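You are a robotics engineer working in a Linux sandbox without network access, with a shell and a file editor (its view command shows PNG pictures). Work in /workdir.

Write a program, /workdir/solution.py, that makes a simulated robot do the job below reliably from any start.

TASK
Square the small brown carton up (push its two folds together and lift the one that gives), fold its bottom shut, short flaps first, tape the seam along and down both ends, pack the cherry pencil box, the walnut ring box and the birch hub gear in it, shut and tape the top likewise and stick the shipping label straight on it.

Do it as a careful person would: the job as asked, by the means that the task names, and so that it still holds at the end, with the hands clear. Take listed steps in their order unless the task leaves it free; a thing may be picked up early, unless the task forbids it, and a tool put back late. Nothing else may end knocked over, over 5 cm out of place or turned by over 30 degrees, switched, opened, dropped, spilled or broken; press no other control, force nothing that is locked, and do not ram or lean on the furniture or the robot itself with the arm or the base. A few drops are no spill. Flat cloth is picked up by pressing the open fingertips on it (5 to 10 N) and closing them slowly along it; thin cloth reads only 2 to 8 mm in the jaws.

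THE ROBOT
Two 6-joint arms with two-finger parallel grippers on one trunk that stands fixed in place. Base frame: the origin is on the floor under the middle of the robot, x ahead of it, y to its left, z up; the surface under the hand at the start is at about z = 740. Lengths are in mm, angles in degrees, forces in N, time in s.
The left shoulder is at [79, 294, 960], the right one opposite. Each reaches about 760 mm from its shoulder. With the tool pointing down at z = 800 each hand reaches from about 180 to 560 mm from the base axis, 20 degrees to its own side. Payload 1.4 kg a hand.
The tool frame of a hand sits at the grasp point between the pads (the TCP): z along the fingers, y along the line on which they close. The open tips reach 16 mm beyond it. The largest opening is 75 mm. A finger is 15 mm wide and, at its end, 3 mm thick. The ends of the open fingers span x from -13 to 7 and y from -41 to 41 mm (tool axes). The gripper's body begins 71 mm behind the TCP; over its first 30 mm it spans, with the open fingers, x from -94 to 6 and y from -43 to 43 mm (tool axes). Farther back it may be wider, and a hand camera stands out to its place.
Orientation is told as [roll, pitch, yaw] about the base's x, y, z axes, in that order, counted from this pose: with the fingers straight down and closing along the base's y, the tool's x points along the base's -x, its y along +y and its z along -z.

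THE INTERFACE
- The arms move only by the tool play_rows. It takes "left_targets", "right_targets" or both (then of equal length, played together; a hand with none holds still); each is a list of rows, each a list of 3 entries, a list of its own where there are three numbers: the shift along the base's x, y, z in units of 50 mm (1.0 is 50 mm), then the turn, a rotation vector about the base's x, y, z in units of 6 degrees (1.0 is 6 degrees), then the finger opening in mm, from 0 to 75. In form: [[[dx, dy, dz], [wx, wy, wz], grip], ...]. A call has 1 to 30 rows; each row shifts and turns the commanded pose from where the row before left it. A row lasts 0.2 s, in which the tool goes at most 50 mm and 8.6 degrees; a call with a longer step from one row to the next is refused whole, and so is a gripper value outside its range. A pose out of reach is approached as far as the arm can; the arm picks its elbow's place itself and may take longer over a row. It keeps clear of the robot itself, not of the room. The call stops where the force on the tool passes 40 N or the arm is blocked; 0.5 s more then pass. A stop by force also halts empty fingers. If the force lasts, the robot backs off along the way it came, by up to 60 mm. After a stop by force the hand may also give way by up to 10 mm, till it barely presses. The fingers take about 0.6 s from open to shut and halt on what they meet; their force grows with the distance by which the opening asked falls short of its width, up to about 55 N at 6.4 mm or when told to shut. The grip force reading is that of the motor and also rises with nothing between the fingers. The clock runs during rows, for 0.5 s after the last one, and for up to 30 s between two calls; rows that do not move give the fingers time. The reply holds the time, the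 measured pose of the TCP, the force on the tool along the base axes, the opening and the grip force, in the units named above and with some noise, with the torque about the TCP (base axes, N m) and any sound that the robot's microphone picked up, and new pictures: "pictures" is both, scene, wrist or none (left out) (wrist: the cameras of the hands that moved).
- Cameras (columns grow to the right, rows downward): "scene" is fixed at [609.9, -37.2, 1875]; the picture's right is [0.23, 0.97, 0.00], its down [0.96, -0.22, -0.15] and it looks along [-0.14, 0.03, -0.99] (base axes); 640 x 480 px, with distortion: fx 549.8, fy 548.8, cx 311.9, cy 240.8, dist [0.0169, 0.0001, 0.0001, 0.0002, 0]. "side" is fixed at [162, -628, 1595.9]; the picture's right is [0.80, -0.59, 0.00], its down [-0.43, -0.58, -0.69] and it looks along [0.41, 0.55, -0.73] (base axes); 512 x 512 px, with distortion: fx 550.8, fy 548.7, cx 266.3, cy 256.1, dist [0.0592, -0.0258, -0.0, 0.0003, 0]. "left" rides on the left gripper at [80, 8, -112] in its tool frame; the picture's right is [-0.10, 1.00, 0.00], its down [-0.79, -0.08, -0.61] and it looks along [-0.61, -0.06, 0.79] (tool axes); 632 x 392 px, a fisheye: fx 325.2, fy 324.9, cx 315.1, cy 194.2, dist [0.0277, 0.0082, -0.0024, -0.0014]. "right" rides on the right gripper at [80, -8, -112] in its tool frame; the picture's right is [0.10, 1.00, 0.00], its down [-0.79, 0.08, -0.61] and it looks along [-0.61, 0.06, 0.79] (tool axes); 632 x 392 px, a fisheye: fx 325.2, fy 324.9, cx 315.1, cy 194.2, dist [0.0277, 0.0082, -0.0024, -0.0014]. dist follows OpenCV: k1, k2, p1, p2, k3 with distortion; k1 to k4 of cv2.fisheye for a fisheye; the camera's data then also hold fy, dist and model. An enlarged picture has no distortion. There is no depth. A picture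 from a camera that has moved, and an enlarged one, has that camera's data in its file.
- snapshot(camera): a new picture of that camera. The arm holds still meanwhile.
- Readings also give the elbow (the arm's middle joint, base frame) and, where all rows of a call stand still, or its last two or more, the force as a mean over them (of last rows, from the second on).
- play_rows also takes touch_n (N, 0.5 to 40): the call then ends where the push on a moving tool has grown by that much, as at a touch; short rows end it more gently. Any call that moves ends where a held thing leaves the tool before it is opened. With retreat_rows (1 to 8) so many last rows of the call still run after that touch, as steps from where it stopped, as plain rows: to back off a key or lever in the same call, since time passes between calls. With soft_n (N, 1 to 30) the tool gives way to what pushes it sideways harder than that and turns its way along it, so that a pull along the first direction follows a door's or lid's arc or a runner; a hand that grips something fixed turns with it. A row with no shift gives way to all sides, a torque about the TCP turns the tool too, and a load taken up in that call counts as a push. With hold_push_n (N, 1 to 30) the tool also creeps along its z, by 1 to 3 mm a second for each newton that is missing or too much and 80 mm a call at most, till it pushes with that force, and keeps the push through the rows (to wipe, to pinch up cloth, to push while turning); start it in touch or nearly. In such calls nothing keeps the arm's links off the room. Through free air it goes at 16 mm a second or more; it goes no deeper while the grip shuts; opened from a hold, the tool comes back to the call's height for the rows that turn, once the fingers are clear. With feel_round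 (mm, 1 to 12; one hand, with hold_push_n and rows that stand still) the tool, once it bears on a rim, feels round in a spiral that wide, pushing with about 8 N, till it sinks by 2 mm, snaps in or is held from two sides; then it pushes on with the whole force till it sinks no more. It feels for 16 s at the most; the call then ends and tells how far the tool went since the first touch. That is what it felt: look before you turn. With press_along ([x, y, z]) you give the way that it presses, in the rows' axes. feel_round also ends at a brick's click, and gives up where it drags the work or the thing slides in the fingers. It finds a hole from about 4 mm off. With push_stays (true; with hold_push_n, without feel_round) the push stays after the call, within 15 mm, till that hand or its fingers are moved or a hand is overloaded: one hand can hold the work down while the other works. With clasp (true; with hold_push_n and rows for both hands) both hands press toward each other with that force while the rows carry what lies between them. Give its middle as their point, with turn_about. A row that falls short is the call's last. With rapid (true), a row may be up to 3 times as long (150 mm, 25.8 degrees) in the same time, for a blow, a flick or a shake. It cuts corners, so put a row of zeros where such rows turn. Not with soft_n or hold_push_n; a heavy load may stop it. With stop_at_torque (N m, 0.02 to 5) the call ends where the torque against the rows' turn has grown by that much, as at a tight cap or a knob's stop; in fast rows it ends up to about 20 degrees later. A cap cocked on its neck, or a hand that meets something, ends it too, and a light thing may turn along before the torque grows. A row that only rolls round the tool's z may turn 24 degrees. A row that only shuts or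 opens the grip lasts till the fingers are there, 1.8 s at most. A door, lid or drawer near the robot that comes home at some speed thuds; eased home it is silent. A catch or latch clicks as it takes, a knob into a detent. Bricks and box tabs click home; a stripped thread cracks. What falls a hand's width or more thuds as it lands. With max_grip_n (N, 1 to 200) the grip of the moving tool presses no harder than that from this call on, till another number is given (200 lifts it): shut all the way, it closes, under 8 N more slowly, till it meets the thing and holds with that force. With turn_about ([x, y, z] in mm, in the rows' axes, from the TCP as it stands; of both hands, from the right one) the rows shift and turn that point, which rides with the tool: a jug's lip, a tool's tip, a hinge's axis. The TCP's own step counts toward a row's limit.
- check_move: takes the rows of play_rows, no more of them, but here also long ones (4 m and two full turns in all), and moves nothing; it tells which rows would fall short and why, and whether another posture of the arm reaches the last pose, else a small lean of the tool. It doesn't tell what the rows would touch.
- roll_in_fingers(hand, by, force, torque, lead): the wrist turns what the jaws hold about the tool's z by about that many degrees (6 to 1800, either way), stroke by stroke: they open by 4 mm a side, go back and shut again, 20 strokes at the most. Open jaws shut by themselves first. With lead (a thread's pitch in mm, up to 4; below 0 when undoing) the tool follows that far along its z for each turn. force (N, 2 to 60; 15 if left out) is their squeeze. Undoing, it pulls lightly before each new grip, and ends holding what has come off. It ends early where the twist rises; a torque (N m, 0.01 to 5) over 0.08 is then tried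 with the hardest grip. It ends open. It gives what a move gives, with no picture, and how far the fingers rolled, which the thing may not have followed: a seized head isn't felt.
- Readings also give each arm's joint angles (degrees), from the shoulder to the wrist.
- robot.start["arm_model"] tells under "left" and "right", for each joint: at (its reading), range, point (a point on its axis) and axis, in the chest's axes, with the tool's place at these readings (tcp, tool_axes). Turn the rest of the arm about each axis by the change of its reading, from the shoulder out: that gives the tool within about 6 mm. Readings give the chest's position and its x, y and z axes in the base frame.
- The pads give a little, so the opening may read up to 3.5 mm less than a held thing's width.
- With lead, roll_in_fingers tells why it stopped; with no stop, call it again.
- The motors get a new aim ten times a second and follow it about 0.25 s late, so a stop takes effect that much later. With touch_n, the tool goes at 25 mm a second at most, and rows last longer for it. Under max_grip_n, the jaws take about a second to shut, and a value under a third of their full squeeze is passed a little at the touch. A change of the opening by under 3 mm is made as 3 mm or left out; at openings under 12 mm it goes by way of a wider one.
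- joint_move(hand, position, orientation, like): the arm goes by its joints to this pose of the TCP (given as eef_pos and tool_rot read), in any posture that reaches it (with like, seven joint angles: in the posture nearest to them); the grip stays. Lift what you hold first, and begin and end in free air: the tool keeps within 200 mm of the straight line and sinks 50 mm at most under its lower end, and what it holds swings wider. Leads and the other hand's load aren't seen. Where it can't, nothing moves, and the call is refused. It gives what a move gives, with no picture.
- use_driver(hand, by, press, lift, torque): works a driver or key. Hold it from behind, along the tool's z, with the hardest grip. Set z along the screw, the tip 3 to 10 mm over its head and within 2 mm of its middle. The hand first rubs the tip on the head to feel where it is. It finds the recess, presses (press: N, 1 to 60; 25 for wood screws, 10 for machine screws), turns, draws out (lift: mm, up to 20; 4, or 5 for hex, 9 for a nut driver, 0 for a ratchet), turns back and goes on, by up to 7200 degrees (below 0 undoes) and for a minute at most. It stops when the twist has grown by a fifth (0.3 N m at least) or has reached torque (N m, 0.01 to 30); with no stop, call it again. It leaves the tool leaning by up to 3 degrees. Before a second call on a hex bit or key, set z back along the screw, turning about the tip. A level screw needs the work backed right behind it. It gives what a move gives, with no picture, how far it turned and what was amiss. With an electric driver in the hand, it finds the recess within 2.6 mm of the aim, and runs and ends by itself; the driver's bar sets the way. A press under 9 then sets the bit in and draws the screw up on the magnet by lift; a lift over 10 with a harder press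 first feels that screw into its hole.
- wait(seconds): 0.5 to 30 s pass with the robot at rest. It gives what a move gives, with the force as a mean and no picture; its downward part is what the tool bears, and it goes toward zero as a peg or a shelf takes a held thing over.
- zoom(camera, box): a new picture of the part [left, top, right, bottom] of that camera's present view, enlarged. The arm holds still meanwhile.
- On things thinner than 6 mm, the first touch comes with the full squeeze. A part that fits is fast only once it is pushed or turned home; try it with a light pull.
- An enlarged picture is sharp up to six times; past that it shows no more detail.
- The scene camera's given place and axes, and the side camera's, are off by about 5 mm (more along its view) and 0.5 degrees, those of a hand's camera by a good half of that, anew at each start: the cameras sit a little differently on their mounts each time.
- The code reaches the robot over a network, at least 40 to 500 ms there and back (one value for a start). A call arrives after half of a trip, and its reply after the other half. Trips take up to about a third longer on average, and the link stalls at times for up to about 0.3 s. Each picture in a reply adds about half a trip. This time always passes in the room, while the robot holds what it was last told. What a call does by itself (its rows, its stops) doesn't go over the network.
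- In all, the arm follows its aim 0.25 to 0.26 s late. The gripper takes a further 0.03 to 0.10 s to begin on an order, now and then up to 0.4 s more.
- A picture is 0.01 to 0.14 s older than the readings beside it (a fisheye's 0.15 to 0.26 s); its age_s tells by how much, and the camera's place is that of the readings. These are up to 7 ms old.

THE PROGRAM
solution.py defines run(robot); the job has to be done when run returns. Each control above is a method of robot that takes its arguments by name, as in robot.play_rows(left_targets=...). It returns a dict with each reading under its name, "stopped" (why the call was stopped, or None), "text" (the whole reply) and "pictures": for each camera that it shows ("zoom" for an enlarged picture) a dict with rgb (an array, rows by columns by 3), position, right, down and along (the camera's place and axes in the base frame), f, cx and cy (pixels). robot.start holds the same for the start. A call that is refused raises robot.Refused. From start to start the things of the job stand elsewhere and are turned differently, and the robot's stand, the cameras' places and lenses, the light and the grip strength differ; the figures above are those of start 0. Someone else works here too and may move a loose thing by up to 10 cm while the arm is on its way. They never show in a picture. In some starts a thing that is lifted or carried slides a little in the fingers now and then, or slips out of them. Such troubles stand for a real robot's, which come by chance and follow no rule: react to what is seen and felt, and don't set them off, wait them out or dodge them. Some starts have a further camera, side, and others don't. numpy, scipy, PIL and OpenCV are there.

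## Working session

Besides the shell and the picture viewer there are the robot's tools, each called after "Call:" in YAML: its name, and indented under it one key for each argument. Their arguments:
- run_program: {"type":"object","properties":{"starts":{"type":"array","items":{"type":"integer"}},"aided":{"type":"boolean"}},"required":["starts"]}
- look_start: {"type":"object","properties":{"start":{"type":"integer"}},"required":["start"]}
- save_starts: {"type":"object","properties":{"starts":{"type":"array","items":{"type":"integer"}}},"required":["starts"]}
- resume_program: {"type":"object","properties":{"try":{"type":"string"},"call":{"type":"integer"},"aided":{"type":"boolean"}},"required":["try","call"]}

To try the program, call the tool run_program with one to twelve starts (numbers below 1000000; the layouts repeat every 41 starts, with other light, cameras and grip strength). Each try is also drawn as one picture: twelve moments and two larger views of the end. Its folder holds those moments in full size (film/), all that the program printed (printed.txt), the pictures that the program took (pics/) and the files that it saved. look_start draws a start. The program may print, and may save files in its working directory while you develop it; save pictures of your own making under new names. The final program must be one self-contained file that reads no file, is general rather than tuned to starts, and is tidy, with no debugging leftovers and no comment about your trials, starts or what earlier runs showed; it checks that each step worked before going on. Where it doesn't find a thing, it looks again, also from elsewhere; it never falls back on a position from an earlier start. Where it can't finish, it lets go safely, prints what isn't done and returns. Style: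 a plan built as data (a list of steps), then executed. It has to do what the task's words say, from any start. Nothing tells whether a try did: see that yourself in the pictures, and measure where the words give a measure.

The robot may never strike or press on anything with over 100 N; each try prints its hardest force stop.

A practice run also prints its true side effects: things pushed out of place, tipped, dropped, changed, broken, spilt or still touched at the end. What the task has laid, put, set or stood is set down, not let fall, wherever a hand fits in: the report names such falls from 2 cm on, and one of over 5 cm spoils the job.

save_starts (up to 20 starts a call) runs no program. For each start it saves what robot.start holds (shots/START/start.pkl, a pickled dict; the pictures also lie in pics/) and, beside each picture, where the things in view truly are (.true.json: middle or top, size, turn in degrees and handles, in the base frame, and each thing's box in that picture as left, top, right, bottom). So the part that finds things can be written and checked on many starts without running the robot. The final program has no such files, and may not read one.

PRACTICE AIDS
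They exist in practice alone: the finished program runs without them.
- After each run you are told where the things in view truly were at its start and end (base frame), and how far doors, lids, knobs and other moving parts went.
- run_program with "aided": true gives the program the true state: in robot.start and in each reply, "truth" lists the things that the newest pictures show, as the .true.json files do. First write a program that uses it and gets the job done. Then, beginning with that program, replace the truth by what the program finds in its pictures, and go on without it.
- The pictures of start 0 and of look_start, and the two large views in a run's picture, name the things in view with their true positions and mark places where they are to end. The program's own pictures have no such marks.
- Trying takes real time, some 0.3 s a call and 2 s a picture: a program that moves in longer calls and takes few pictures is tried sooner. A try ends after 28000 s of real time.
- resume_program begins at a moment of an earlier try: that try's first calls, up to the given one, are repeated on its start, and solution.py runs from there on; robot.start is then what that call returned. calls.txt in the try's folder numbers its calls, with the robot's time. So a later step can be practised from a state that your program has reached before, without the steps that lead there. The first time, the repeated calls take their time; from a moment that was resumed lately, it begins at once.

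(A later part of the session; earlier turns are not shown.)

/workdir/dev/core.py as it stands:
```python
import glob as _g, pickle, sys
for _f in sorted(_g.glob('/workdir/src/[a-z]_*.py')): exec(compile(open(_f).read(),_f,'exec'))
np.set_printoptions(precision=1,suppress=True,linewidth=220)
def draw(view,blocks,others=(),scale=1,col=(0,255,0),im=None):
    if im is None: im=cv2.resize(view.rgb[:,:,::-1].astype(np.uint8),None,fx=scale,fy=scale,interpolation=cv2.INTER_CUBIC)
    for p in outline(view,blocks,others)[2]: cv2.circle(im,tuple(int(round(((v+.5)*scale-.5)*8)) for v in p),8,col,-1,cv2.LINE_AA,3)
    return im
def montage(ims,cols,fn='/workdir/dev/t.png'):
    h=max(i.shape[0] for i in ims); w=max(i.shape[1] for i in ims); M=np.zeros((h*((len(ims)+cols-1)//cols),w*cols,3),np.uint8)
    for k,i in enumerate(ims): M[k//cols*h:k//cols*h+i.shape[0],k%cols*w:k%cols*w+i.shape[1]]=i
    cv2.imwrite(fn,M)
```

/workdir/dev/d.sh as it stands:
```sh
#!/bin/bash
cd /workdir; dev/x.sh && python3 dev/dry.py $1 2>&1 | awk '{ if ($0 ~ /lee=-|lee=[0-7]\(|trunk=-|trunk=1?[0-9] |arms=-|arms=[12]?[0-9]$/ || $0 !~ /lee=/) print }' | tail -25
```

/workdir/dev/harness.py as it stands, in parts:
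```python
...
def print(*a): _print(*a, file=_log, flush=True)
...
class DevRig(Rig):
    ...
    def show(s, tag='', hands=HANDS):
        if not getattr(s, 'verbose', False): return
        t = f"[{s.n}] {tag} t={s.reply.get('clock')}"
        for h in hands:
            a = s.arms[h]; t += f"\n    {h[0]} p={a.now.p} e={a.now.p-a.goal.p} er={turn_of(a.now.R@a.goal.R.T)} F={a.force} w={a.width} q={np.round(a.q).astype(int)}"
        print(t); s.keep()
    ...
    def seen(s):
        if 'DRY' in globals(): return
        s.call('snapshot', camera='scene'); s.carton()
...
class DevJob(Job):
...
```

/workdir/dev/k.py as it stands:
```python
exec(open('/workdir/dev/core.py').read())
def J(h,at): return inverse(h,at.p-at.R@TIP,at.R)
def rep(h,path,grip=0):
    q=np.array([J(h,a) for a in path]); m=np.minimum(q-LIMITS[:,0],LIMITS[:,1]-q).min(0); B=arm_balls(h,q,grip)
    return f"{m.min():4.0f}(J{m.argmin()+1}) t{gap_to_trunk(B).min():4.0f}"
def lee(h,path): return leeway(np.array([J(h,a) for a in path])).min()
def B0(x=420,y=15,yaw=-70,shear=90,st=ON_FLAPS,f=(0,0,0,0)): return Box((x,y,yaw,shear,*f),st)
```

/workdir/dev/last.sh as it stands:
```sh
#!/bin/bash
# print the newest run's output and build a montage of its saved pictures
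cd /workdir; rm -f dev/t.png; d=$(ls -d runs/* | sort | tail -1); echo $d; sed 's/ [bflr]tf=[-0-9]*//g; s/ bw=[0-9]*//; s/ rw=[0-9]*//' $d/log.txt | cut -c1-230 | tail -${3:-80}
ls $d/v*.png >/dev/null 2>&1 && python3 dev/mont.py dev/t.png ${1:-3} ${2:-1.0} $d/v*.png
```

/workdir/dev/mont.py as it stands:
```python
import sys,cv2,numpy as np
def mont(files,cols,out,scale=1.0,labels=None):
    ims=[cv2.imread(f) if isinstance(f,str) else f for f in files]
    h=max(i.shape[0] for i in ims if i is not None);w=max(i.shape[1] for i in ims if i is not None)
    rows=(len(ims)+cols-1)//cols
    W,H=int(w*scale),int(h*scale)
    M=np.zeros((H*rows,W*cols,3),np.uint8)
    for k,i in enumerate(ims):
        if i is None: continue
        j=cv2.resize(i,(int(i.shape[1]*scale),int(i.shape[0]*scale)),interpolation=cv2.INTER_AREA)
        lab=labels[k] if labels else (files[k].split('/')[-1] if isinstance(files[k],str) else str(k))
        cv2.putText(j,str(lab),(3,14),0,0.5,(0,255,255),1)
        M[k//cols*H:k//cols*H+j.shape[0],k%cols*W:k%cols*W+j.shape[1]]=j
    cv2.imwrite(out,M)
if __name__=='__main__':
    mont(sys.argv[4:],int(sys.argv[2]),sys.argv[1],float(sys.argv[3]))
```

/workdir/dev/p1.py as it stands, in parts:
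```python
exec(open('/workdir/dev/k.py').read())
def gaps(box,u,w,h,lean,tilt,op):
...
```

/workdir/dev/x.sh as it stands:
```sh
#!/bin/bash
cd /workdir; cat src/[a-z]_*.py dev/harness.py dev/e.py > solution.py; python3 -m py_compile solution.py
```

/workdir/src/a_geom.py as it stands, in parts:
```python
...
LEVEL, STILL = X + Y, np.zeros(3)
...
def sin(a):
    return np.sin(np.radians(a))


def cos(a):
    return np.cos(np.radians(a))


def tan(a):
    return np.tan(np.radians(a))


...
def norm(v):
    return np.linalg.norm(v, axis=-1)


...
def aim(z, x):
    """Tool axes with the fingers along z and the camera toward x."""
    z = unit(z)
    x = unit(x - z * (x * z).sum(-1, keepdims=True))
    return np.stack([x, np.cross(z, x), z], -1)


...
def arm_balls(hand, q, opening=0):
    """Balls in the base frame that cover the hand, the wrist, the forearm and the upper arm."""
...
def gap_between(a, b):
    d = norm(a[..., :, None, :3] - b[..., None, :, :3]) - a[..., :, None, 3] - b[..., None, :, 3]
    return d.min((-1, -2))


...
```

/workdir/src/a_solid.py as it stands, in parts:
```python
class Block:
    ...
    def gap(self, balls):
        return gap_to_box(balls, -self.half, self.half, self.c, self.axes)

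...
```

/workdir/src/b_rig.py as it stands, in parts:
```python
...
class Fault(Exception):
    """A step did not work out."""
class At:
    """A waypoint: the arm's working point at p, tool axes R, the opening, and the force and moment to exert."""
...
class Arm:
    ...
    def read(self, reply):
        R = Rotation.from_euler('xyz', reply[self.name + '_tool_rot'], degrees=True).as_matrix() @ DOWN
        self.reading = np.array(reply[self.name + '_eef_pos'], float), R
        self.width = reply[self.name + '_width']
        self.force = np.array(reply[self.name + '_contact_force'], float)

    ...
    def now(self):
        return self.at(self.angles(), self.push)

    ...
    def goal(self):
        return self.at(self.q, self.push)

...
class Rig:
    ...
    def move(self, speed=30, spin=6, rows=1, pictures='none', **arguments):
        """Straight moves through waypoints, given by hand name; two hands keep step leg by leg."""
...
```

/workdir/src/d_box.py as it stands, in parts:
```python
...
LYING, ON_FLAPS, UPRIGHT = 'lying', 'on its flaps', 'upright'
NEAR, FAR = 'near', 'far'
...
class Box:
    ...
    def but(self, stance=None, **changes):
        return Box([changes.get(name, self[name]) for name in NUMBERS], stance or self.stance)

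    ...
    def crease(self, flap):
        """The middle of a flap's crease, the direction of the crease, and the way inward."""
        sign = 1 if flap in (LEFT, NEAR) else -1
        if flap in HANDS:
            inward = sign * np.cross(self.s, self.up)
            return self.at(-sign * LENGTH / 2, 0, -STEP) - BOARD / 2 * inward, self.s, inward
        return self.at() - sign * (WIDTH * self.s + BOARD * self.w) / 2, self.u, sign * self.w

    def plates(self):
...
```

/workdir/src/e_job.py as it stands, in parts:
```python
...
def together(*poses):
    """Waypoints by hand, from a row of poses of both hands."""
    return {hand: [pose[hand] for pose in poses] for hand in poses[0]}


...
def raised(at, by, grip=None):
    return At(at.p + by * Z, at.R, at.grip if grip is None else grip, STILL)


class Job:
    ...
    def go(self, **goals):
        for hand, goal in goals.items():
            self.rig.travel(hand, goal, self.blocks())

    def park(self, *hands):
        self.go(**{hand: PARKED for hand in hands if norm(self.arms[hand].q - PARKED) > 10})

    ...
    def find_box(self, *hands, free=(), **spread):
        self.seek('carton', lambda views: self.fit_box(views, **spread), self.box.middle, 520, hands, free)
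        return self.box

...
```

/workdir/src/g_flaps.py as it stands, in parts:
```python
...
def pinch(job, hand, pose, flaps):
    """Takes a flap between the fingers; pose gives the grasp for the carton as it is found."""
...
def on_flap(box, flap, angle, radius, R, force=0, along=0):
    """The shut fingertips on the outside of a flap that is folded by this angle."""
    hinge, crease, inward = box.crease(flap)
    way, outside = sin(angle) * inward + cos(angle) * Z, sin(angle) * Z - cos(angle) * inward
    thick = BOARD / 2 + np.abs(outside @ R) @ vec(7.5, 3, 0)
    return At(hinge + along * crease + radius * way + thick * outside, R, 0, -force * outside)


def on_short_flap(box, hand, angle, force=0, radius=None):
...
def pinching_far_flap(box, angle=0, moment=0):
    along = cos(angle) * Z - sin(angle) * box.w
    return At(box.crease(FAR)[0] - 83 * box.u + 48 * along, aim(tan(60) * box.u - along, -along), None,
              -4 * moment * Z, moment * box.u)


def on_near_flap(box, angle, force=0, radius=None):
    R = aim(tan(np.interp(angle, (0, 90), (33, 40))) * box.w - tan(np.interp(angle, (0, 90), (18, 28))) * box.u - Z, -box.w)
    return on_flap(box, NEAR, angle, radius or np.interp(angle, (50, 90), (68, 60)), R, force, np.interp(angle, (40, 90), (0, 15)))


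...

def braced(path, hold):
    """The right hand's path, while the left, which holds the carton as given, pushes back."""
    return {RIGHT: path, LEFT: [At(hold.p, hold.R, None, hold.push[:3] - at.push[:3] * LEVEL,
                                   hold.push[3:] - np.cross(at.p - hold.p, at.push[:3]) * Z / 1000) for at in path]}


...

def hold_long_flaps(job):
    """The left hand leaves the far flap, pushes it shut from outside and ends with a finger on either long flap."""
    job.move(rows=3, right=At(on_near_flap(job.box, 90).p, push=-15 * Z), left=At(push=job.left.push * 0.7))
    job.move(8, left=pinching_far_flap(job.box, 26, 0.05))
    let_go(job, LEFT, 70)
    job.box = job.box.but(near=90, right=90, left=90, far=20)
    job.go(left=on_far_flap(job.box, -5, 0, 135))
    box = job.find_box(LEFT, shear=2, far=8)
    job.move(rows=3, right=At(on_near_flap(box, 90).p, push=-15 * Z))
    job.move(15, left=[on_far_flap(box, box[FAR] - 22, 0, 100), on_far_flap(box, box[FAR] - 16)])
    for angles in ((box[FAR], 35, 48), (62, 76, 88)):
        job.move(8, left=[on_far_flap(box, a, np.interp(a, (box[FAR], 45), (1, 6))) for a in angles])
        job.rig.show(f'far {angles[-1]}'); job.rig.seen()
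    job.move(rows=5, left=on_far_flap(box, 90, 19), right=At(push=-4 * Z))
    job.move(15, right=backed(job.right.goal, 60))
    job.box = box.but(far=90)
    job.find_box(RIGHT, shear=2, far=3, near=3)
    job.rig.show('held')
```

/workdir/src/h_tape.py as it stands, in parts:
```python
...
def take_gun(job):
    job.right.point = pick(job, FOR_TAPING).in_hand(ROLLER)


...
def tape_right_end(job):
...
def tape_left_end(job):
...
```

Call:
resume_program:
  try: "073_start22"
  call: 421
  aided: true

```text
start 22: the program ran to its end; ended at 813 s after 84 calls; force stops 0; side effects: order carton left top is still touched; order gun is still touched; picture: runs/074_start22/film.png
truly, at the start (base frame, mm): small brown carton middle [445.0, 52.0, 742.0], turned -90.0 degrees; cherry pencil box middle [417.0, 385.0, 757.0], turned -13.0 degrees; small brown carton inside top [400.0, 52.0, 818.0], turned -90.0 degrees; walnut ring box middle [461.0, 268.0, 760.0], turned 17.0 degrees; birch hub gear middle [591.0, 228.0, 754.0], turned -50.0 degrees; shipping label middle [590.0, -333.0, 815.0], turned -90.0 degrees; small brown carton back bottom flap middle [356.0, -98.0, 751.0], turned to 0.0 degrees (shut 90.0, open 0.0); small brown carton right bottom flap middle [360.0, -133.0, 744.0], turned to -0.0 degrees (shut 90.0, open 0.0); small brown carton front bottom flap middle [356.0, 52.0, 742.0], turned to 0.0 degrees (shut 90.0, open 0.0); small brown carton back wall middle [445.0, -98.0, 751.0], turned to 178.0 degrees (shut 90.0, open 0.0); small brown carton left bottom flap middle [360.0, 87.0, 748.0], turned to 0.0 degrees (shut 90.0, open 0.0); small brown carton right wall middle [445.0, -133.0, 744.0], turned to 2.0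 degrees (shut 90.0, open 0.0); small brown carton left wall middle [445.0, 87.0, 748.0], turned to 2.0 degrees (shut 90.0, open 0.0); small brown carton back top flap middle [534.0, -98.0, 751.0], turned to 0.0 degrees (shut 90.0, open 0.0); small brown carton right top flap middle [530.0, -133.0, 744.0], turned to -0.0 degrees (shut 90.0, open 0.0); small brown carton front top flap middle [534.0, 52.0, 742.0], turned to 0.0 degrees (shut 90.0, open 0.0)
truly, at the end (base frame, mm): small brown carton middle [422.0, 138.0, 793.0], turned -3.0 degrees; cherry pencil box middle [443.0, 25.0, 764.0], turned -4.0 degrees; walnut ring box middle [430.0, 84.0, 764.0], turned -2.0 degrees; birch hub gear middle [495.0, 80.0, 761.0], turned -94.0 degrees; shipping label middle [590.0, -333.0, 815.0], turned -90.0 degrees; small brown carton left top flap middle [326.0, 67.0, 806.0], turned to 151.1 degrees (shut 90.0, open 0.0); small brown carton left wall middle [308.0, 67.0, 793.0], turned to 88.2 degrees (shut 90.0, open 0.0); small brown carton left bottom flap middle [346.0, 66.0, 746.0], turned to 89.7 degrees (shut 90.0, open 0.0); red tape gun middle [419.0, -475.0, 875.0], turned 34.0 degrees; small brown carton front bottom flap middle [420.0, 100.0, 742.0], turned to 89.9 degrees (shut 90.0, open 0.0); small brown carton back bottom flap middle [420.0, 22.0, 742.0], turned to 89.9 degrees (shut 90.0, open 0.0); small brown carton back wall middle [418.0, -16.0, 792.0], turned to 91.8 degrees (shut 90.0, open 0.0); small brown carton front top flap middle [421.0, 123.0, 878.0], turned to 23.5 degrees (shut 90.0, open 0.0); small brown carton back top flap middle [418.0, -13.0, 881.0], turned to 4.9 degrees (shut 90.0, open 0.0); small brown carton right bottom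 flap middle [493.0, 56.0, 746.0], turned to 89.7 degrees (shut 90.0, open 0.0); small brown carton right top flap middle [494.0, 56.0, 847.0], turned to 79.1 degrees (shut 90.0, open 0.0)
truly, parts that move: small brown carton back bottom flap turns from 90 (shut) to 0 (open) degrees: 0 at the start, 0 to 90.1 on the way, 89.9 at the end; small brown carton right bottom flap turns from 90 (shut) to 0 (open) degrees: -0 at the start, -0 to 89.8 on the way, 89.7 at the end; small brown carton front bottom flap turns from 90 (shut) to 0 (open) degrees: 0 at the start, 0 to 90.2 on the way, 89.9 at the end; small brown carton back wall turns from 90 (shut) to 0 (open) degrees: 178 at the start, 91.8 to 178 on the way, 91.8 at the end; small brown carton left bottom flap turns from 90 (shut) to 0 (open) degrees: 0 at the start, 0 to 89.9 on the way, 89.7 at the end; small brown carton right wall turns from 90 (shut) to 0 (open) degrees: 2 at the start, 2 to 88.2 on the way, 88.2 at the end; small brown carton left wall turns from 90 (shut) to 0 (open) degrees: 2 at the start, 2 to 88.2 on the way, 88.2 at the end; small brown carton back top flap turns from 90 (shut) to 0 (open) degrees: 0 at the start, 0 to 19.4 on the way, 4.9 at the end
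```

```bash
cd /workdir && dev/last.sh 3 0.7 110 | cut -c1-170
```

```text
runs/074_start22
[425] fit True [405.3  12.4 -87.1  92.9  -0.   -0.4   1.4   0.3] d=[ 0.3 -0.7 -0.   0.1] cnt=[[230, 170], [86, 76]] |s|=1.0 err [-4.6  1.1  1.5] -0.1 tips [-0.1 -0.  -0. 
    C [486.0, 19.0, 792.0] yaw -87.0 tilt 90 bbf=90 fbf=90 lbf=90 rbf=90
[427] pinch t=690.5
    r p=[429.9 -97.8 886.3] e=[-1.  -0.5  0.3] er=[ 0.  -0.2  0.2] F=[-3.5 -2.3  1.2] w=2.5 q=[ 38   9 132 -11 115  20]
    C [483.0, 8.0, 792.0] yaw -40.0 tilt 90 bbf=90 fbf=90 lbf=90 rbf=90
[435] fit True [432.  -53.8 -39.6  92.5  -0.8  -0.3   1.3  -0. ] d=[-0.   1.2 -0.6 -0.4] cnt=[[262, 209], [85, 85]] |s|=1.3 err [-4.9 -0.8  1.5] -0.6 tips [0. 0. 0.] [-0.
    C [483.0, 8.0, 792.0] yaw -39.0 tilt 90 bbf=90 fbf=90 rbf=90
SHIFTED 435
[441] fit True [432.  -54.2 -39.5  92.8  -2.3  -0.    1.5  -0.2] d=[ 0.  -0.4  0.1  0.3] cnt=[[225, 174], [130, 120], [130, 107]] |s|=1.5 err [-5.2 -0.9  1.5] -0.5 tips [
    C [483.0, 8.0, 792.0] yaw -39.0 tilt 90 lbf=90 rbf=90 lw=88
[443] 92 t=719.5
    l p=[390.8 -19.5 838.3] e=[-5.   1.  -5.8] er=[ 1.2  1.1 -0.3] F=[-1.3  0.   5. ] w=0.0 q=[ 51  23 109  15 103   8]
    r p=[472.5 -91.5 837.3] e=[ -4.  -14.8  -6.2] er=[-2.5  0.8 -0.7] F=[-6.6 -2.8  2.9] w=0.0 q=[ 22  43  75  53  60 -73]
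    C [481.0, 8.0, 792.0] yaw -40.0 tilt 90 bbf=90 lbf=90 rbf=90 lw=88
[445] 156 t=722.6
    l p=[362.4   2.8 779.5] e=[-10.3   6.1  -7.5] er=[ 1.7  1.9 -0.2] F=[-1.2  1.5  1.2] w=0.0 q=[48 37 96 33 97 10]
    r p=[469.4 -82.  836.6] e=[-7.1 -5.3 -6.9] er=[-1.2  1.7 -0.5] F=[-3.3 -2.1  1. ] w=0.0 q=[ 22  43  75  53  60 -73]
    C [476.0, 15.0, 792.0] yaw -40.0 tilt 90 fbf=90 lbf=90 rbf=90 lw=88
SHORT 448
[452] fit True [425.3 -45.8 -40.   91.9  88.   90.    1.    0. ] d=[-6.7  8.5 -0.5 -0.9] cnt=[[219, 172], [127, 113]] |s|=1.0 err [-3.5 -1.6  1.5] -0.0 tips [-0.2 -1.   0
    C [476.0, 16.0, 792.0] yaw -40.0 tilt 90 bbf=90 fbf=90 rbf=90 lw=88
[454] pinch t=737.3
    l p=[410.9  67.  893.4] e=[ 2.  -0.7  1.4] er=[-0.1 -0.5  0.2] F=[-0.5 -0.7  0.4] w=2.5 q=[ 33  -1 147 -25  84  -3]
[455] far t=740.9
    l p=[388.8  40.6 880.3] e=[ 1.3 -1.6  1.8] er=[-0.5 -0.   0.5] F=[-1.1  0.3  5.7] w=2.8 q=[ 58  13 149 -45 127 -31]
    r p=[472.  -79.4 839.6] e=[-4.6 -2.7 -3.8] er=[-0.5  1.1 -0.2] F=[-2.1 -1.3  0.7] w=0.0 q=[ 22  43  75  53  60 -73]
    C [477.0, 16.0, 792.0] yaw -39.0 tilt 90 bbf=90 fbf=90 rbf=90 lw=88
[462] fit True [426.7 -45.4 -39.5  93.2  87.9  86.1   0.8  45.5] d=[1.4 0.3 0.5 1.3] cnt=[[229, 197], [113, 89]] |s|=0.9 err [-5.   0.2  0.5] -0.5 tips [-0.1  0.   0. ] [
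    C [477.0, 16.0, 793.0] yaw -39.0 tilt 90 bbf=90 fbf=90 lbf=90 rbf=90 lw=88
[464] near 25 t=754.2
    l p=[391.3  43.  880.8] e=[3.8 0.8 2.2] er=[ 0.2 -0.7  0.7] F=[5.5 3.5 0. ] w=2.8 q=[ 58  13 149 -45 127 -31]
    r p=[ 390.7 -103.4  897.7] e=[ -5.4 -14.3 -10.5] er=[-2.7  1.9 -0.9] F=[-10.4  -9.8   0.2] w=0.0 q=[ 21  18 103  36  58 -17]
    C [480.0, 26.0, 792.0] yaw -36.0 tilt 90 bbf=90 fbf=90 lbf=90 lw=88
[466] near 50 t=756.4
    l p=[392.1  49.8 880. ] e=[4.6 7.6 1.5] er=[ 0.9 -0.9  2.3] F=[5.9 2.5 0.6] w=2.8 q=[ 58  13 149 -45 127 -31]
    r p=[394.6 -95.4 872.7] e=[-20.7 -25.  -17.6] er=[-5.4  5.3 -1.3] F=[-10.4  -8.3   3.9] w=0.0 q=[ 21  24 100  32  56 -15]
    C [483.0, 37.0, 792.0] yaw -34.0 tilt 90 bbf=90 fbf=90 lbf=90 lw=88
[468] near 75 t=758.3
    l p=[393.1  56.  880. ] e=[ 5.6 13.8  1.4] er=[ 1.2 -1.1  3.9] F=[5.3 2.6 0.2] w=2.8 q=[ 58  13 149 -45 127 -31]
    r p=[400.4 -93.3 853.8] e=[-26.9 -25.5 -11.4] er=[-4.9  6.3 -1. ] F=[-9.  -7.  11.6] w=0.0 q=[ 20  29 100  28  53 -14]
    C [484.0, 46.0, 792.0] yaw -33.0 tilt 90 bbf=90 lbf=90 rbf=90 lw=88
[470] near 93 t=760.0
    l p=[394.8  61.5 880.4] e=[ 7.3 19.3  1.9] er=[ 1.6 -1.3  5. ] F=[5.3 0.  0.6] w=2.8 q=[ 58  13 149 -45 127 -31]
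    r p=[409.7 -92.  844. ] e=[-21.5 -21.9  -4. ] er=[-4.2  5.3 -1. ] F=[-6.8 -6.4 13.6] w=0.0 q=[ 19  32 101  24  51 -14]
    C [486.0, 54.0, 793.0] yaw -31.0 tilt 90 bbf=90 lbf=90 rbf=90 lw=88
LONG 471
[479] fit True [442.9   4.8 -17.   92.7  90.   89.9  91.1  23.2] d=[16.2 50.2 22.5 -0.5] cnt=[[116, 116], [102, 47]] |s|=1.8 err [-6.2 -1.1  0.5] -0.0 tips [ 0.8 -1.3  1.
    C [468.0, 80.0, 793.0] yaw -17.0 tilt 90 bbf=90 lbf=90 rbf=90 lw=88
[482] far 48 t=777.9
    l p=[400.1  16.5 880.2] e=[-15.5 -13.9 -12.7] er=[-1.   3.3 -2. ] F=[-1.4  3.4 -0.2] w=25.7 q=[ 44  13 111  20 106  22]
    r p=[419.6 -61.8 785.1] e=[-36.2 -45.4 -65.7] er=[-13.    8.3  -1.8] F=[-4.5 -2.6  1.9] w=0.0 q=[24 39 88 26 53 -8]
    C [456.0, 120.0, 792.0] yaw -3.0 tilt 90 bbf=90 fbf=90 lbf=90 rbf=90 lw=88
[484] far 88 t=780.2
    l p=[396.2  20.2 833.7] e=[-14.5   5.7 -18.7] er=[ 2.3  3.9 -0.6] F=[-0.2 -0.4  3.9] w=25.7 q=[ 47  19 114  13 108  24]
    r p=[419.6 -61.9 785. ] e=[-36.2 -45.5 -65.9] er=[-13.1   8.3  -1.8] F=[-3.8 -3.5  1.1] w=0.0 q=[24 39 88 26 53 -8]
    C [456.0, 120.0, 792.0] yaw -3.0 tilt 90 bbf=90 fbf=90 lbf=90 rbf=90 lw=88
[490] fit True [417.1  60.4  -3.3  92.2  90.   89.9  91.6  89.4] d=[-25.7  55.6  13.7  -0.5] cnt=[[158, 140], [95, 45]] |s|=1.0 err [-3.3 -0.1  0.5] -0.3 tips [ 0.  0. -0
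    C [422.0, 137.0, 793.0] yaw -3.0 tilt 90 bbf=90 fbf=90 lbf=90 rbf=90 lw=88
[490] held t=None
    l p=[362.3  57.2 789.1] e=[-48.4  42.6 -61.1] er=[10.2 11.8 -0.5] F=[0.9 0.2 2.4] w=25.7 q=[ 47  19 115  12 108  24]
    r p=[446.1 -62.9 887.9] e=[-4.1 -4.9 -5. ] er=[-0.4  1.4 -0.3] F=[-0.4  1.  -1.9] w=0.0 q=[ 19  32  89  35  51 -13]
HELD 490
[495] tape gun True [ 423.3 -465.7   34.1] d=[-0.3  0.1 -0.1] cnt=[[44, 43], [85, 79]] |s|=1.3 true [428.0, -465.0, 769.0] 33.0
[501] tape gun True [ 423.6 -464.9   34.1] d=[0.3 0.8 0.1] cnt=[[33, 32], [94, 89]] |s|=0.7 true [428.0, -465.0, 769.0] 33.0
[504] grip t=810.5
    r p=[ 395.6 -506.6  748.7] e=[ 1.  -0.9 -0.3] er=[-0.  -0.1 -0.2] F=[ 2.1 -2.5 -0.7] w=21.7 q=[-43  39 112  26  75 103]
GUN 505
.travel(hand, goal, self.blocks())
    ~~~~~~~~~~~~~~~^^^^^^^^^^^^^^^^^^^^^^^^^^^
  File "solution.py", line 473, in travel
    return self.glide(spin, **{hand: (self.route(hand, end, max(grip, arm.grip), blocks), grip)})
           ~~~~~~~~~~^^^^^^^^^^^^^^^^^^^^^^^^^^^^^^^^^^^^^^^^^^^^^^^^^^^^^^^^^^^^^^^^^^^^^^^^^^^^
  File "solution.py", line 427, in glide
    return self.play({hand: path + path[-1:] * (n - len(path)) for hand, path in paths.items()})
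           ~~~~~~~~~^^^^^^^^^^^^^^^^^^^^^^^^^^^^^^^^^^^^^^^^^^^^^^^^^^^^^^^^^^^^^^^^^^^^^^^^^^^^
  File "solution.py", line 384, in play
    raise Fault(f'the {hand} arm cannot reach there')
<run_path>.Fault: the right arm cannot reach there
```

```bash
cd /workdir && sed -i 's/s\/ \[bflr\]tf=\[-0-9\]\*\/\/g; //' dev/last.sh && cat dev/last.sh && grep -E "^    C|^\[" runs/074*/log.txt | sed 's/ [bflr]bf=[-0-9]*//g' | cut -c1-110 | head -40; grep -n -A4 -E "near (25|50|75|93)" runs/060*/log.txt | cut -c1-170 | sed 's/ [bflr]tf=[-0-9]*//g'
```

```text
#!/bin/bash
# print the newest run's output and build a montage of its saved pictures
cd /workdir; rm -f dev/t.png; d=$(ls -d runs/* | sort | tail -1); echo $d; sed 's/ bw=[0-9]*//; s/ rw=[0-9]*//' $d/log.txt | cut -c1-230 | tail -${3:-80}
ls $d/v*.png >/dev/null 2>&1 && python3 dev/mont.py dev/t.png ${1:-3} ${2:-1.0} $d/v*.png
[425] fit True [405.3  12.4 -87.1  92.9  -0.   -0.4   1.4   0.3] d=[ 0.3 -0.7 -0.   0.1] cnt=[[230, 170], [86,
    C [486.0, 19.0, 792.0] yaw -87.0 tilt 90 btf=1 ftf=0 ltf=-0 rtf=0 bw=92 rw=88
[427] pinch t=690.5
    C [483.0, 8.0, 792.0] yaw -40.0 tilt 90 btf=1 ftf=0 ltf=-0 rtf=-0 bw=92 rw=88
[435] fit True [432.  -53.8 -39.6  92.5  -0.8  -0.3   1.3  -0. ] d=[-0.   1.2 -0.6 -0.4] cnt=[[262, 209], [85,
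    C [483.0, 8.0, 792.0] yaw -39.0 tilt 90 btf=1 ftf=0 ltf=-0 rtf=-0 bw=92 rw=88
[441] fit True [432.  -54.2 -39.5  92.8  -2.3  -0.    1.5  -0.2] d=[ 0.  -0.4  0.1  0.3] cnt=[[225, 174], [130
    C [483.0, 8.0, 792.0] yaw -39.0 tilt 90 btf=1 ftf=0 ltf=-0 rtf=-0 bw=92 lw=88 rw=88
[443] 92 t=719.5
    C [481.0, 8.0, 792.0] yaw -40.0 tilt 90 btf=1 ftf=0 ltf=102 rtf=103 bw=92 lw=88 rw=88
[445] 156 t=722.6
    C [476.0, 15.0, 792.0] yaw -40.0 tilt 90 btf=1 ftf=0 ltf=166 rtf=103 bw=92 lw=88 rw=88
[452] fit True [425.3 -45.8 -40.   91.9  88.   90.    1.    0. ] d=[-6.7  8.5 -0.5 -0.9] cnt=[[219, 172], [127
    C [476.0, 16.0, 792.0] yaw -40.0 tilt 90 btf=1 ftf=0 ltf=89 rtf=102 bw=92 lw=88 rw=88
[454] pinch t=737.3
[455] far t=740.9
    C [477.0, 16.0, 792.0] yaw -39.0 tilt 90 btf=1 ftf=44 ltf=89 rtf=101 bw=92 lw=88 rw=88
[462] fit True [426.7 -45.4 -39.5  93.2  87.9  86.1   0.8  45.5] d=[1.4 0.3 0.5 1.3] cnt=[[229, 197], [113, 89
    C [477.0, 16.0, 793.0] yaw -39.0 tilt 90 btf=1 ftf=44 ltf=89 rtf=84 bw=92 lw=88
[464] near 25 t=754.2
    C [480.0, 26.0, 792.0] yaw -36.0 tilt 90 btf=10 ftf=45 ltf=89 rtf=85 bw=92 lw=88 rw=88
[466] near 50 t=756.4
    C [483.0, 37.0, 792.0] yaw -34.0 tilt 90 btf=12 ftf=46 ltf=89 rtf=85 bw=92 lw=88 rw=88
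[468] near 75 t=758.3
    C [484.0, 46.0, 792.0] yaw -33.0 tilt 90 btf=14 ftf=46 ltf=89 rtf=85 bw=92 lw=88 rw=88
[470] near 93 t=760.0
    C [486.0, 54.0, 793.0] yaw -31.0 tilt 90 btf=16 ftf=46 ltf=89 rtf=86 bw=92 lw=88 rw=88
[479] fit True [442.9   4.8 -17.   92.7  90.   89.9  91.1  23.2] d=[16.2 50.2 22.5 -0.5] cnt=[[116, 116], [102
    C [468.0, 80.0, 793.0] yaw -17.0 tilt 90 btf=6 ftf=25 ltf=89 rtf=81 bw=92 lw=88 rw=88
[482] far 48 t=777.9
    C [456.0, 120.0, 792.0] yaw -3.0 tilt 90 btf=6 ftf=25 ltf=89 rtf=81 bw=92 lw=88 rw=88
[484] far 88 t=780.2
    C [456.0, 120.0, 792.0] yaw -3.0 tilt 90 btf=6 ftf=25 ltf=112 rtf=81 bw=92 lw=88
[490] fit True [417.1  60.4  -3.3  92.2  90.   89.9  91.6  89.4] d=[-25.7  55.6  13.7  -0.5] cnt=[[158, 140], 
    C [422.0, 137.0, 793.0] yaw -3.0 tilt 90 btf=5 ftf=24 ltf=150 rtf=79 bw=92 lw=88 rw=88
[490] held t=None
[495] tape gun True [ 423.3 -465.7   34.1] d=[-0.3  0.1 -0.1] cnt=[[44, 43], [85, 79]] |s|=1.3 true [428.0, -4
[501] tape gun True [ 423.6 -464.9   34.1] d=[0.3 0.8 0.1] cnt=[[33, 32], [94, 89]] |s|=0.7 true [428.0, -465.
[504] grip t=810.5
```

```bash
cd /workdir && for r in runs/05[0-9]* runs/06[0-3]*; do if grep -q "near 25" $r/log.txt 2>/dev/null; then echo $r; grep -A3 -E "near (25|50|75|93)" $r/log.txt | grep -E "^    (r|C)" | cut -c1-150 | sed 's/ [bflr]tf=[-0-9]*//g'; fi; done; head -30 runs/060*/log.txt | cut -c1-200
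```

```text
runs/052_start22
    r p=[339.7 -90.6 977.5] e=[-3.9 -2.7 -4.3] er=[-0.8  1.5  0.1] F=[-8.9 -4.6 -0.5] w=0.0 q=[20 10 99 53 52 -1]
    C [333.0, -100.0, 867.0] yaw -54.0 tilt 90 bbf=45 fbf=29 lbf=90 rbf=86 bw=89 lw=91 rw=91
    r p=[359.2 -77.1 958.3] e=[-8.1 -2.  -6.3] er=[-0.9  2.6  0.5] F=[-5.4 -0.6  4.4] w=0.0 q=[20 14 99 46 52  1]
    C [331.0, -99.0, 866.0] yaw -54.0 tilt 90 bbf=45 fbf=54 lbf=90 rbf=88 bw=90 lw=90 rw=90
    r p=[370.3 -70.5 934.2] e=[-10.3   4.5  -3.2] er=[0.5 2.9 1. ] F=[-2.6  0.9  7. ] w=0.0 q=[ 19  16 104  37  52   2]
    C [331.0, -99.0, 866.0] yaw -54.0 tilt 90 bbf=45 fbf=80 lbf=90 rbf=89 bw=90 lw=90 rw=90
    r p=[377.2 -72.3 925. ] e=[-6.4  6.1  4.5] er=[2.  2.2 1.1] F=[1.4 1.4 9. ] w=0.0 q=[ 19  16 108  31  52   2]
    C [331.0, -100.0, 866.0] yaw -54.0 tilt 90 bbf=45 fbf=90 lbf=90 rbf=90 bw=89 lw=91 rw=91
[77] fit True [401.9  10.1 -97.8  93.3   2.   -0.1   0.5  -5.2] d=[-0.3  0.1 -0.3  0.3] cnt=[[245, 227], [91, 68]] |s|=2.1 err [-4.3  1.2  0.5] 0.2 tips [-0.1 -0.4  0. ] [-1.2  2.2 -1.6]
    C [330.0, 15.0, 866.0] yaw -98.0 tilt 90 bbf=-5 fbf=1 lbf=2 rbf=1 btf=1 ftf=1 rtf=1 bw=87 lw=93 rw=93
    C [381.0, -127.0, 876.0] yaw -32.0 tilt 91 bbf=-5 fbf=1 lbf=1 rbf=-6 btf=1 ftf=0 rtf=1 bw=95 lw=85 rw=85
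    C [382.0, -121.0, 869.0] yaw -24.0 tilt 85 bbf=-11 fbf=9 lbf=1 rbf=51 btf=1 ftf=-5 rtf=1 bw=101 lw=79 rw=79
[91] fit True [424.5 -70.1 -28.8  83.    1.1  24.3   1.1  -8.2] d=[ -7.5 -15.1  10.2 -10.3] cnt=[[227, 209], [75, 69]] |s|=4.0 err [-5.1 -0.2  0.5] 0.2 tips [0.2 0.  0. ] [0.3 0.1 0.1]
    C [385.0, -132.0, 866.0] yaw -29.0 tilt 90 bbf=-8 fbf=1 lbf=1 rbf=23 btf=1 ftf=1 ltf=-1 bw=97 lw=83 rw=83
    C [376.0, -110.0, 874.0] yaw -38.0 tilt 91 bbf=-8 fbf=1 lbf=-6 rbf=23 btf=1 ftf=1 ltf=-1 bw=98 lw=82 rw=82
    C [388.0, -109.0, 869.0] yaw -43.0 tilt 87 bbf=-8 fbf=-1 lbf=52 rbf=23 btf=1 ftf=-2 ltf=-1 bw=94 lw=86 rw=86
[107] fit True [428.9 -58.9 -41.2  84.7  22.5  24.5  -1.4  -8.5] d=[-3.1 -3.9 -2.2  1.7] cnt=[[226, 208], [129, 121], [124, 90]] |s|=2.8 err [-4.5  0.3  0.5] -0.2 tips [-2.5 -0.5 -1.6] [ 1.6 -0.1  1.2
    C [378.0, -112.0, 866.0] yaw -41.0 tilt 90 bbf=-8 fbf=-2 lbf=22 rbf=23 btf=1 ltf=-1 rtf=1 bw=95 lw=85 rw=85
    C [381.0, -110.0, 866.0] yaw -41.0 tilt 90 bbf=-8 fbf=-2 lbf=95 rbf=105 btf=2 ltf=-1 rtf=1 bw=92 lw=88 rw=88
    C [375.0, -100.0, 866.0] yaw -41.0 tilt 90 bbf=-8 fbf=-1 lbf=163 rbf=104 ftf=0 ltf=-1 rtf=1 bw=93 lw=87 rw=87
[118] fit True [421.3 -41.5 -41.4  88.8  88.6  90.5  -1.4  -8.5] d=[-7.6 17.4 -0.1  4.1] cnt=[[222, 184], [139, 124]] |s|=2.7 err [-5.4  1.1  0.5] -0.4 tips [-1.5 -1.5 -0.5] [ 0.   0.1 -0. ]
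    C [375.0, -99.0, 866.0] yaw -41.0 tilt 90 bbf=-8 fbf=-1 lbf=99 rbf=99 btf=2 ftf=0 rtf=1 bw=93 lw=87 rw=87
    C [381.0, -98.0, 866.0] yaw -40.0 tilt 90 bbf=43 fbf=-1 lbf=88 rbf=97 btf=3 ftf=-0 rtf=1 bw=93 lw=87 rw=87
[128] fit True [428.6 -42.  -40.4  88.1  89.2  86.3  -1.5  45. ] d=[ 7.3 -0.5  1.  -0.7] cnt=[[236, 205], [115, 99]] |s|=0.8 err [-3.8 -0.6  0.5] -0.4 tips [0.  0.1 0. ] [-0.8 -0.1  0.3]
    C [381.0, -98.0, 866.0] yaw -40.0 tilt 90 bbf=44 fbf=-1 lbf=88 rbf=88 btf=2 ftf=-0 ltf=-1 bw=92 lw=88 rw=88
    C [383.0, -97.0, 867.0] yaw -39.0 tilt 90 bbf=45 fbf=26 lbf=88 rbf=88 btf=2 ftf=-0 ltf=-1 bw=92 lw=88 rw=88
    C [384.0, -98.0, 866.0] yaw -40.0 tilt 90 bbf=45 fbf=55 lbf=88 rbf=88 btf=2 ftf=-0 ltf=-1 bw=92 lw=88 rw=88
    C [384.0, -98.0, 866.0] yaw -40.0 tilt 90 bbf=45 fbf=79 lbf=89 rbf=89 btf=2 ftf=-0 ltf=-1 bw=92 lw=88 rw=88
    C [384.0, -98.0, 866.0] yaw -40.0 tilt 90 bbf=45 fbf=90 lbf=90 rbf=90 btf=2 ftf=-0 ltf=-1 bw=92 lw=88 rw=88
[145] fit True [429.9 -42.2 -40.   88.9  89.8  90.   90.3  22.3] d=[ 1.3 -0.2  0.4  0.8] cnt=[[139, 122], [105, 101]] |s|=1.1 err [-3.4 -0.9  0.5] 0.0 tips [-0.7 -0.9  0.1] [-0. -0. -0.]
    C [383.0, -99.0, 866.0] yaw -40.0 tilt 90 bbf=24 fbf=90 lbf=90 rbf=90 btf=1 ftf=0 rtf=1 bw=93 lw=87 rw=87
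    C [381.0, -101.0, 866.0] yaw -40.0 tilt 90 bbf=52 fbf=90 lbf=90 rbf=90 btf=-1 ftf=3 rtf=1 bw=93 lw=87 rw=87
    C [381.0, -101.0, 866.0] yaw -40.0 tilt 90 bbf=90 fbf=90 lbf=90 rbf=90 btf=-1 ftf=3 ltf=-1 bw=93 lw=87 rw=87
[156] fit True [430.2 -44.3 -39.9  87.5  89.8  89.9  91.   90.8] d=[ 0.3 -2.1  0.1 -1.3] cnt=[[163, 163], [138, 132]] |s|=2.2 err [-3.3  0.1  0.5] 0.1 tips [ 0.1  0.1 -0. ] [-0.6  0.9 -1.3]
    C [382.0, -101.0, 866.0] yaw -40.0 tilt 90 bbf=90 fbf=90 lbf=90 rbf=90 btf=-1 ftf=2 ltf=-1 bw=92 lw=88 rw=88
HELD 156
  ~~~^^^^^^^
  File "solution.py", line 1379, in exp
```

```bash
cd /workdir
cat > dev/tmp.py <<'E'
exec(open('/workdir/dev/k.py').read())
def pin(box,angle,lean=60,u=-83,r=48):
    along = cos(angle) * Z - sin(angle) * box.w
    return At(box.crease(FAR)[0] +u * box.u + r * along, aim(tan(lean) * box.u - along, -along), None)
for st in (ON_FLAPS,UPRIGHT):
  for pl in ((425,-45,-40),(410,-50,-48),(445,-70,-32)):
    box=B0(*pl,st=st); print(st,pl)
    for lean in (50,60,70):
      o=f' lean {lean}'
      for a in (0,44,60,70,78):
        at=pin(box,a,lean); q=J(LEFT,at); B=arm_balls(LEFT,q,3)
        b2=box.but(left=90,right=90,near=30,far=a); P=b2.plates()
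        gr=[gap_between(B,arm_balls(RIGHT,J(RIGHT,x),0)) for x in (on_short_flap(box,RIGHT,92),on_near_flap(box,30),on_near_flap(box,90))]
        o+=f' | {a}: {rep(LEFT,[at],3)} tab{(B[:,2]-B[:,3]).min()-740:.0f} short{P[1].gap(B):.0f} n30:{P[5].gap(B):.0f} n60:{b2.but(near=60).plates()[5].gap(B):.0f} R{np.array(gr).round().astype(int)}'
      print(o)
E
python3 dev/tmp.py
```

```text
on its flaps (425, -45, -40)
 lean 50 | 0:   54(J3) t  58 tab223 short48 n30:90 n60:75 R[109 126 132] | 44:   47(J3) t  60 tab206 short31 n30:11 n60:11 R[ 91  81 103] | 60:   35(J5) t  63 tab194 short19 n30:-10 n60:-8 R[105  78 100] | 70:   28(J5) t  65 tab174 short7 n30:-9 n60:-10 R[119  79 100] | 78:   24(J5) t  68 tab157 short-5 n30:-8 n60:-10 R[125  83 101]
 lean 60 | 0:   42(J3) t  56 tab197 short47 n30:90 n60:73 R[120 141 133] | 44:   35(J3) t  59 tab192 short31 n30:17 n60:14 R[109  99 109] | 60:   32(J3) t  62 tab184 short19 n30:3 n60:1 R[121  96 104] | 70:   31(J3) t  65 tab169 short6 n30:-1 n60:-5 R[125  97 102] | 78:   17(J4) t  63 tab154 short-3 n30:-6 n60:-5 R[126 100 102]
 lean 70 | 0:   32(J3) t  56 tab169 short47 n30:90 n60:70 R[121 141 133] | 44:   26(J3) t  59 tab171 short30 n30:25 n60:18 R[118 116 110] | 60:   24(J3) t  62 tab170 short17 n30:11 n60:6 R[121 113 105] | 70:   16(J4) t  65 tab164 short7 n30:10 n60:6 R[125 113 103] | 78:    6(J4) t  55 tab151 short-1 n30:10 n60:5 R[126 116 102]
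on its flaps (410, -50, -48)
 lean 50 | 0:   56(J3) t  58 tab223 short48 n30:90 n60:75 R[109 126 132] | 44:   41(J3) t  59 tab206 short31 n30:11 n60:11 R[ 91  81 103] | 60:   36(J3) t  61 tab194 short19 n30:-10 n60:-8 R[105  78 100] | 70:   33(J3) t  64 tab174 short7 n30:-9 n60:-10 R[119  79 100] | 78:   24(J4) t  67 tab157 short-5 n30:-8 n60:-10 R[125  83 101]
 lean 60 | 0:   44(J3) t  57 tab197 short48 n30:90 n60:73 R[120 141 133] | 44:   31(J3) t  58 tab192 short31 n30:17 n60:14 R[109  99 109] | 60:   27(J3) t  61 tab184 short19 n30:3 n60:1 R[121  96 104] | 70:   25(J3) t  64 tab169 short6 n30:-1 n60:-5 R[125  97 102] | 78:   12(J4) t  61 tab154 short-3 n30:-6 n60:-5 R[126 100 102]
 lean 70 | 0:   34(J3) t  56 tab169 short47 n30:90 n60:70 R[121 141 133] | 44:   23(J3) t  58 tab171 short30 n30:25 n60:18 R[118 116 110] | 60:   19(J3) t  61 tab170 short17 n30:11 n60:6 R[121 113 105] | 70:   13(J4) t  65 tab164 short7 n30:10 n60:6 R[125 113 103] | 78:    1(J4) t  54 tab151 short-1 n30:10 n60:5 R[126 116 102]
on its flaps (445, -70, -32)
 lean 50 | 0:   58(J3) t  59 tab223 short48 n30:90 n60:75 R[109 126 132] | 44:   39(J5) t  64 tab206 short31 n30:11 n60:11 R[ 88  81 103] | 60:   27(J5) t  67 tab194 short19 n30:-10 n60:-8 R[ 82  78 100] | 70:   20(J5) t  68 tab174 short7 n30:-9 n60:-10 R[ 81  79 100] | 78:   16(J5) t  70 tab157 short-5 n30:-8 n60:-10 R[ 92  83 101]
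 lean 60 | 0:   46(J3) t  58 tab197 short48 n30:90 n60:73 R[120 141 133] | 44:   43(J5) t  62 tab192 short31 n30:17 n60:14 R[109  99 109] | 60:   33(J5) t  65 tab184 short19 n30:3 n60:1 R[121  96 104] | 70:   28(J5) t  68 tab169 short6 n30:-1 n60:-5 R[124  97 102] | 78:   25(J5) t  68 tab154 short-3 n30:-6 n60:-5 R[126 100 102]
 lean 70 | 0:   35(J3) t  57 tab169 short47 n30:90 n60:70 R[121 141 133] | 44:   37(J3) t  62 tab171 short30 n30:25 n60:18 R[118 116 110] | 60:   36(J4) t  65 tab170 short17 n30:11 n60:6 R[121 113 105] | 70:   25(J4) t  68 tab164 short7 n30:10 n60:6 R[125 113 103] | 78:   15(J4) t  57 tab151 short-1 n30:10 n60:5 R[126 116 102]
upright (425, -45, -40)
 lean 50 | 0:   43(J3) t  60 tab150 short48 n30:90 n60:75 R[109 126 132] | 44:   39(J3) t  64 tab133 short31 n30:11 n60:11 R[ 91  81 103] | 60:   35(J5) t  63 tab121 short19 n30:-10 n60:-8 R[105  78 100] | 70:   28(J5) t  31 tab101 short7 n30:-9 n60:-10 R[119  79 100] | 78:   17(J4) t   3 tab84 short-5 n30:-8 n60:-10 R[125  83 101]
 lean 60 | 0:   32(J3) t  60 tab124 short48 n30:90 n60:73 R[120 141 133] | 44:   29(J3) t  64 tab119 short31 n30:17 n60:14 R[109  99 109] | 60:   25(J4) t  50 tab111 short19 n30:3 n60:1 R[121  96 104] | 70:   12(J4) t  19 tab96 short6 n30:-1 n60:-5 R[125  97 102] | 78:   -0(J4) t  -8 tab81 short-3 n30:-6 n60:-5 R[126 100 102]
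 lean 70 | 0:   23(J3) t  61 tab96 short47 n30:90 n60:70 R[121 141 133] | 44:   20(J4) t  66 tab98 short30 n30:25 n60:18 R[118 116 110] | 60:    5(J4) t  32 tab97 short17 n30:11 n60:6 R[121 113 105] | 70:   -5(J4) t   6 tab91 short7 n30:10 n60:6 R[125 113 103] | 78:  -13(J4) t -16 tab78 short-1 n30:10 n60:5 R[126 116 102]
upright (410, -50, -48)
 lean 50 | 0:   45(J3) t  61 tab150 short48 n30:90 n60:75 R[109 126 132] | 44:   34(J3) t  63 tab133 short31 n30:11 n60:11 R[ 91  81 103] | 60:   32(J3) t  61 tab121 short19 n30:-10 n60:-8 R[105  78 100] | 70:   22(J4) t  28 tab101 short7 n30:-9 n60:-10 R[119  79 100] | 78:    6(J4) t  -2 tab84 short-5 n30:-8 n60:-10 R[125  83 101]
 lean 60 | 0:   34(J3) t  60 tab124 short48 n30:90 n60:73 R[120 141 133] | 44:   24(J3) t  63 tab119 short31 n30:17 n60:14 R[109  99 109] | 60:   18(J4) t  48 tab111 short19 n30:3 n60:1 R[121  96 104] | 70:    4(J4) t  16 tab96 short6 n30:-1 n60:-5 R[125  97 102] | 78:   -8(J4) t -10 tab81 short-3 n30:-6 n60:-5 R[126 100 102]
 lean 70 | 0:   25(J3) t  61 tab96 short47 n30:90 n60:70 R[121 141 133] | 44:   17(J4) t  65 tab98 short30 n30:25 n60:18 R[118 116 110] | 60:   -0(J4) t  32 tab97 short17 n30:11 n60:6 R[121 113 105] | 70:  -11(J4) t   5 tab91 short7 n30:10 n60:6 R[125 113 103] | 78:  -20(J4) t -17 tab78 short-1 n30:10 n60:5 R[126 116 102]
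upright (445, -70, -32)
 lean 50 | 0:   47(J3) t  62 tab150 short48 n30:90 n60:75 R[109 126 132] | 44:   39(J5) t  67 tab133 short31 n30:11 n60:11 R[ 91  81 103] | 60:   27(J5) t  70 tab121 short19 n30:-10 n60:-8 R[105  78 100] | 70:   20(J5) t  41 tab101 short7 n30:-9 n60:-10 R[115  79 100] | 78:   16(J5) t  18 tab84 short-5 n30:-8 n60:-10 R[125  83 101]
 lean 60 | 0:   37(J3) t  61 tab124 short48 n30:90 n60:73 R[120 141 133] | 44:   42(J3) t  67 tab119 short31 n30:17 n60:14 R[109  99 109] | 60:   33(J5) t  55 tab111 short19 n30:3 n60:1 R[121  96 104] | 70:   28(J4) t  27 tab96 short6 n30:-1 n60:-5 R[125  97 102] | 78:   15(J4) t   1 tab81 short-3 n30:-6 n60:-5 R[126 100 102]
 lean 70 | 0:   28(J3) t  62 tab96 short47 n30:90 n60:70 R[121 141 133] | 44:   29(J4) t  67 tab98 short30 n30:25 n60:18 R[118 116 110] | 60:   17(J4) t  37 tab97 short17 n30:11 n60:6 R[121 113 105] | 70:    8(J4) t  11 tab91 short7 n30:10 n60:6 R[125 113 103] | 78:    0(J4) t -13 tab78 short-1 n30:10 n60:5 R[126 116 102]
```

```bash
cd /workdir && python3 - <<'E'
s=open('src/g_flaps.py').read()
a=s.index("def braced"); b=s.index("def hold_long_flaps")
s=s[:a]+'''def against_each_other(box, near, far):
    """The right hand pushes the near flap, and the left, which holds the far one, pushes back."""
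    at, hold = on_near_flap(box, near, np.interp(near, (0, 25), (1, 6.5))), pinching_far_flap(box, far, 0.3)
    return {RIGHT: at, LEFT: At(hold.p, hold.R, None, hold.push[:3] - at.push[:3] * LEVEL,
                                hold.push[3:] - np.cross(at.p - hold.p, at.push[:3]) * Z / 1000)}


def fold_long_flaps(job):
    """The left hand bends the far flap over the short ones, which frees the right hand to push the near one shut."""
    pinch(job, LEFT, lambda box: pinching_far_flap(box, box[FAR]), dict(shear=3))
    box = job.box
    job.move(8, 4, left=[pinching_far_flap(box, a, m) for a, m in ((8, 0.12), (20, 0.2), (32, 0.25), (44, 0.3))])
    job.move(10, right=raised(job.right.goal, 12))
    job.move(right=on_flap(box, RIGHT, 15, 110, on_short_flap(box, RIGHT, 15).R, along=-20))
    job.move(8, 4, left=pinching_far_flap(box, 63, 0.3))
    job.rig.show('far'); job.rig.seen()
    job.box = box.but(far=62, right=86)
    job.go(right=on_near_flap(box, -20, 0, 125))
    box = job.find_box(RIGHT, x=6, y=6, yaw=3, shear=3, far=6)
    job.move(15, right=on_near_flap(box, -14, 0, 68))
    for angles in (((0, 63), (12, 63), (25, 63)), ((38, 55), (50, 46)), ((62, 44), (75, 44), (85, 44), (93, 44))):
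        job.move(8, **together(*(against_each_other(box, *pair) for pair in angles)))
        job.rig.show(f'near {angles[-1]}'); job.rig.seen()
        if norm(job.right.now.p - job.right.goal.p) > 25:
            raise Fault('the near flap does not give')


'''+s[b:]
open('src/g_flaps.py','w').write(s)
E
cat > dev/e.py <<'E'
def exp(robot):
    j = DevJob(robot,('074_start22',448)); b=j.rig; b.verbose=True; j.sk=False
    j.box=j.box.but(left=88,right=90)
    fold_long_flaps(j); print('LONG',b.n)
    hold_long_flaps(j); print('HELD',b.n)
    j.park(RIGHT); take_gun(j); print('GUN',b.n)
    tape_right_end(j); tape_left_end(j); print('TAPED',b.n)
E
dev/d.sh
```

```text
(no output)
```

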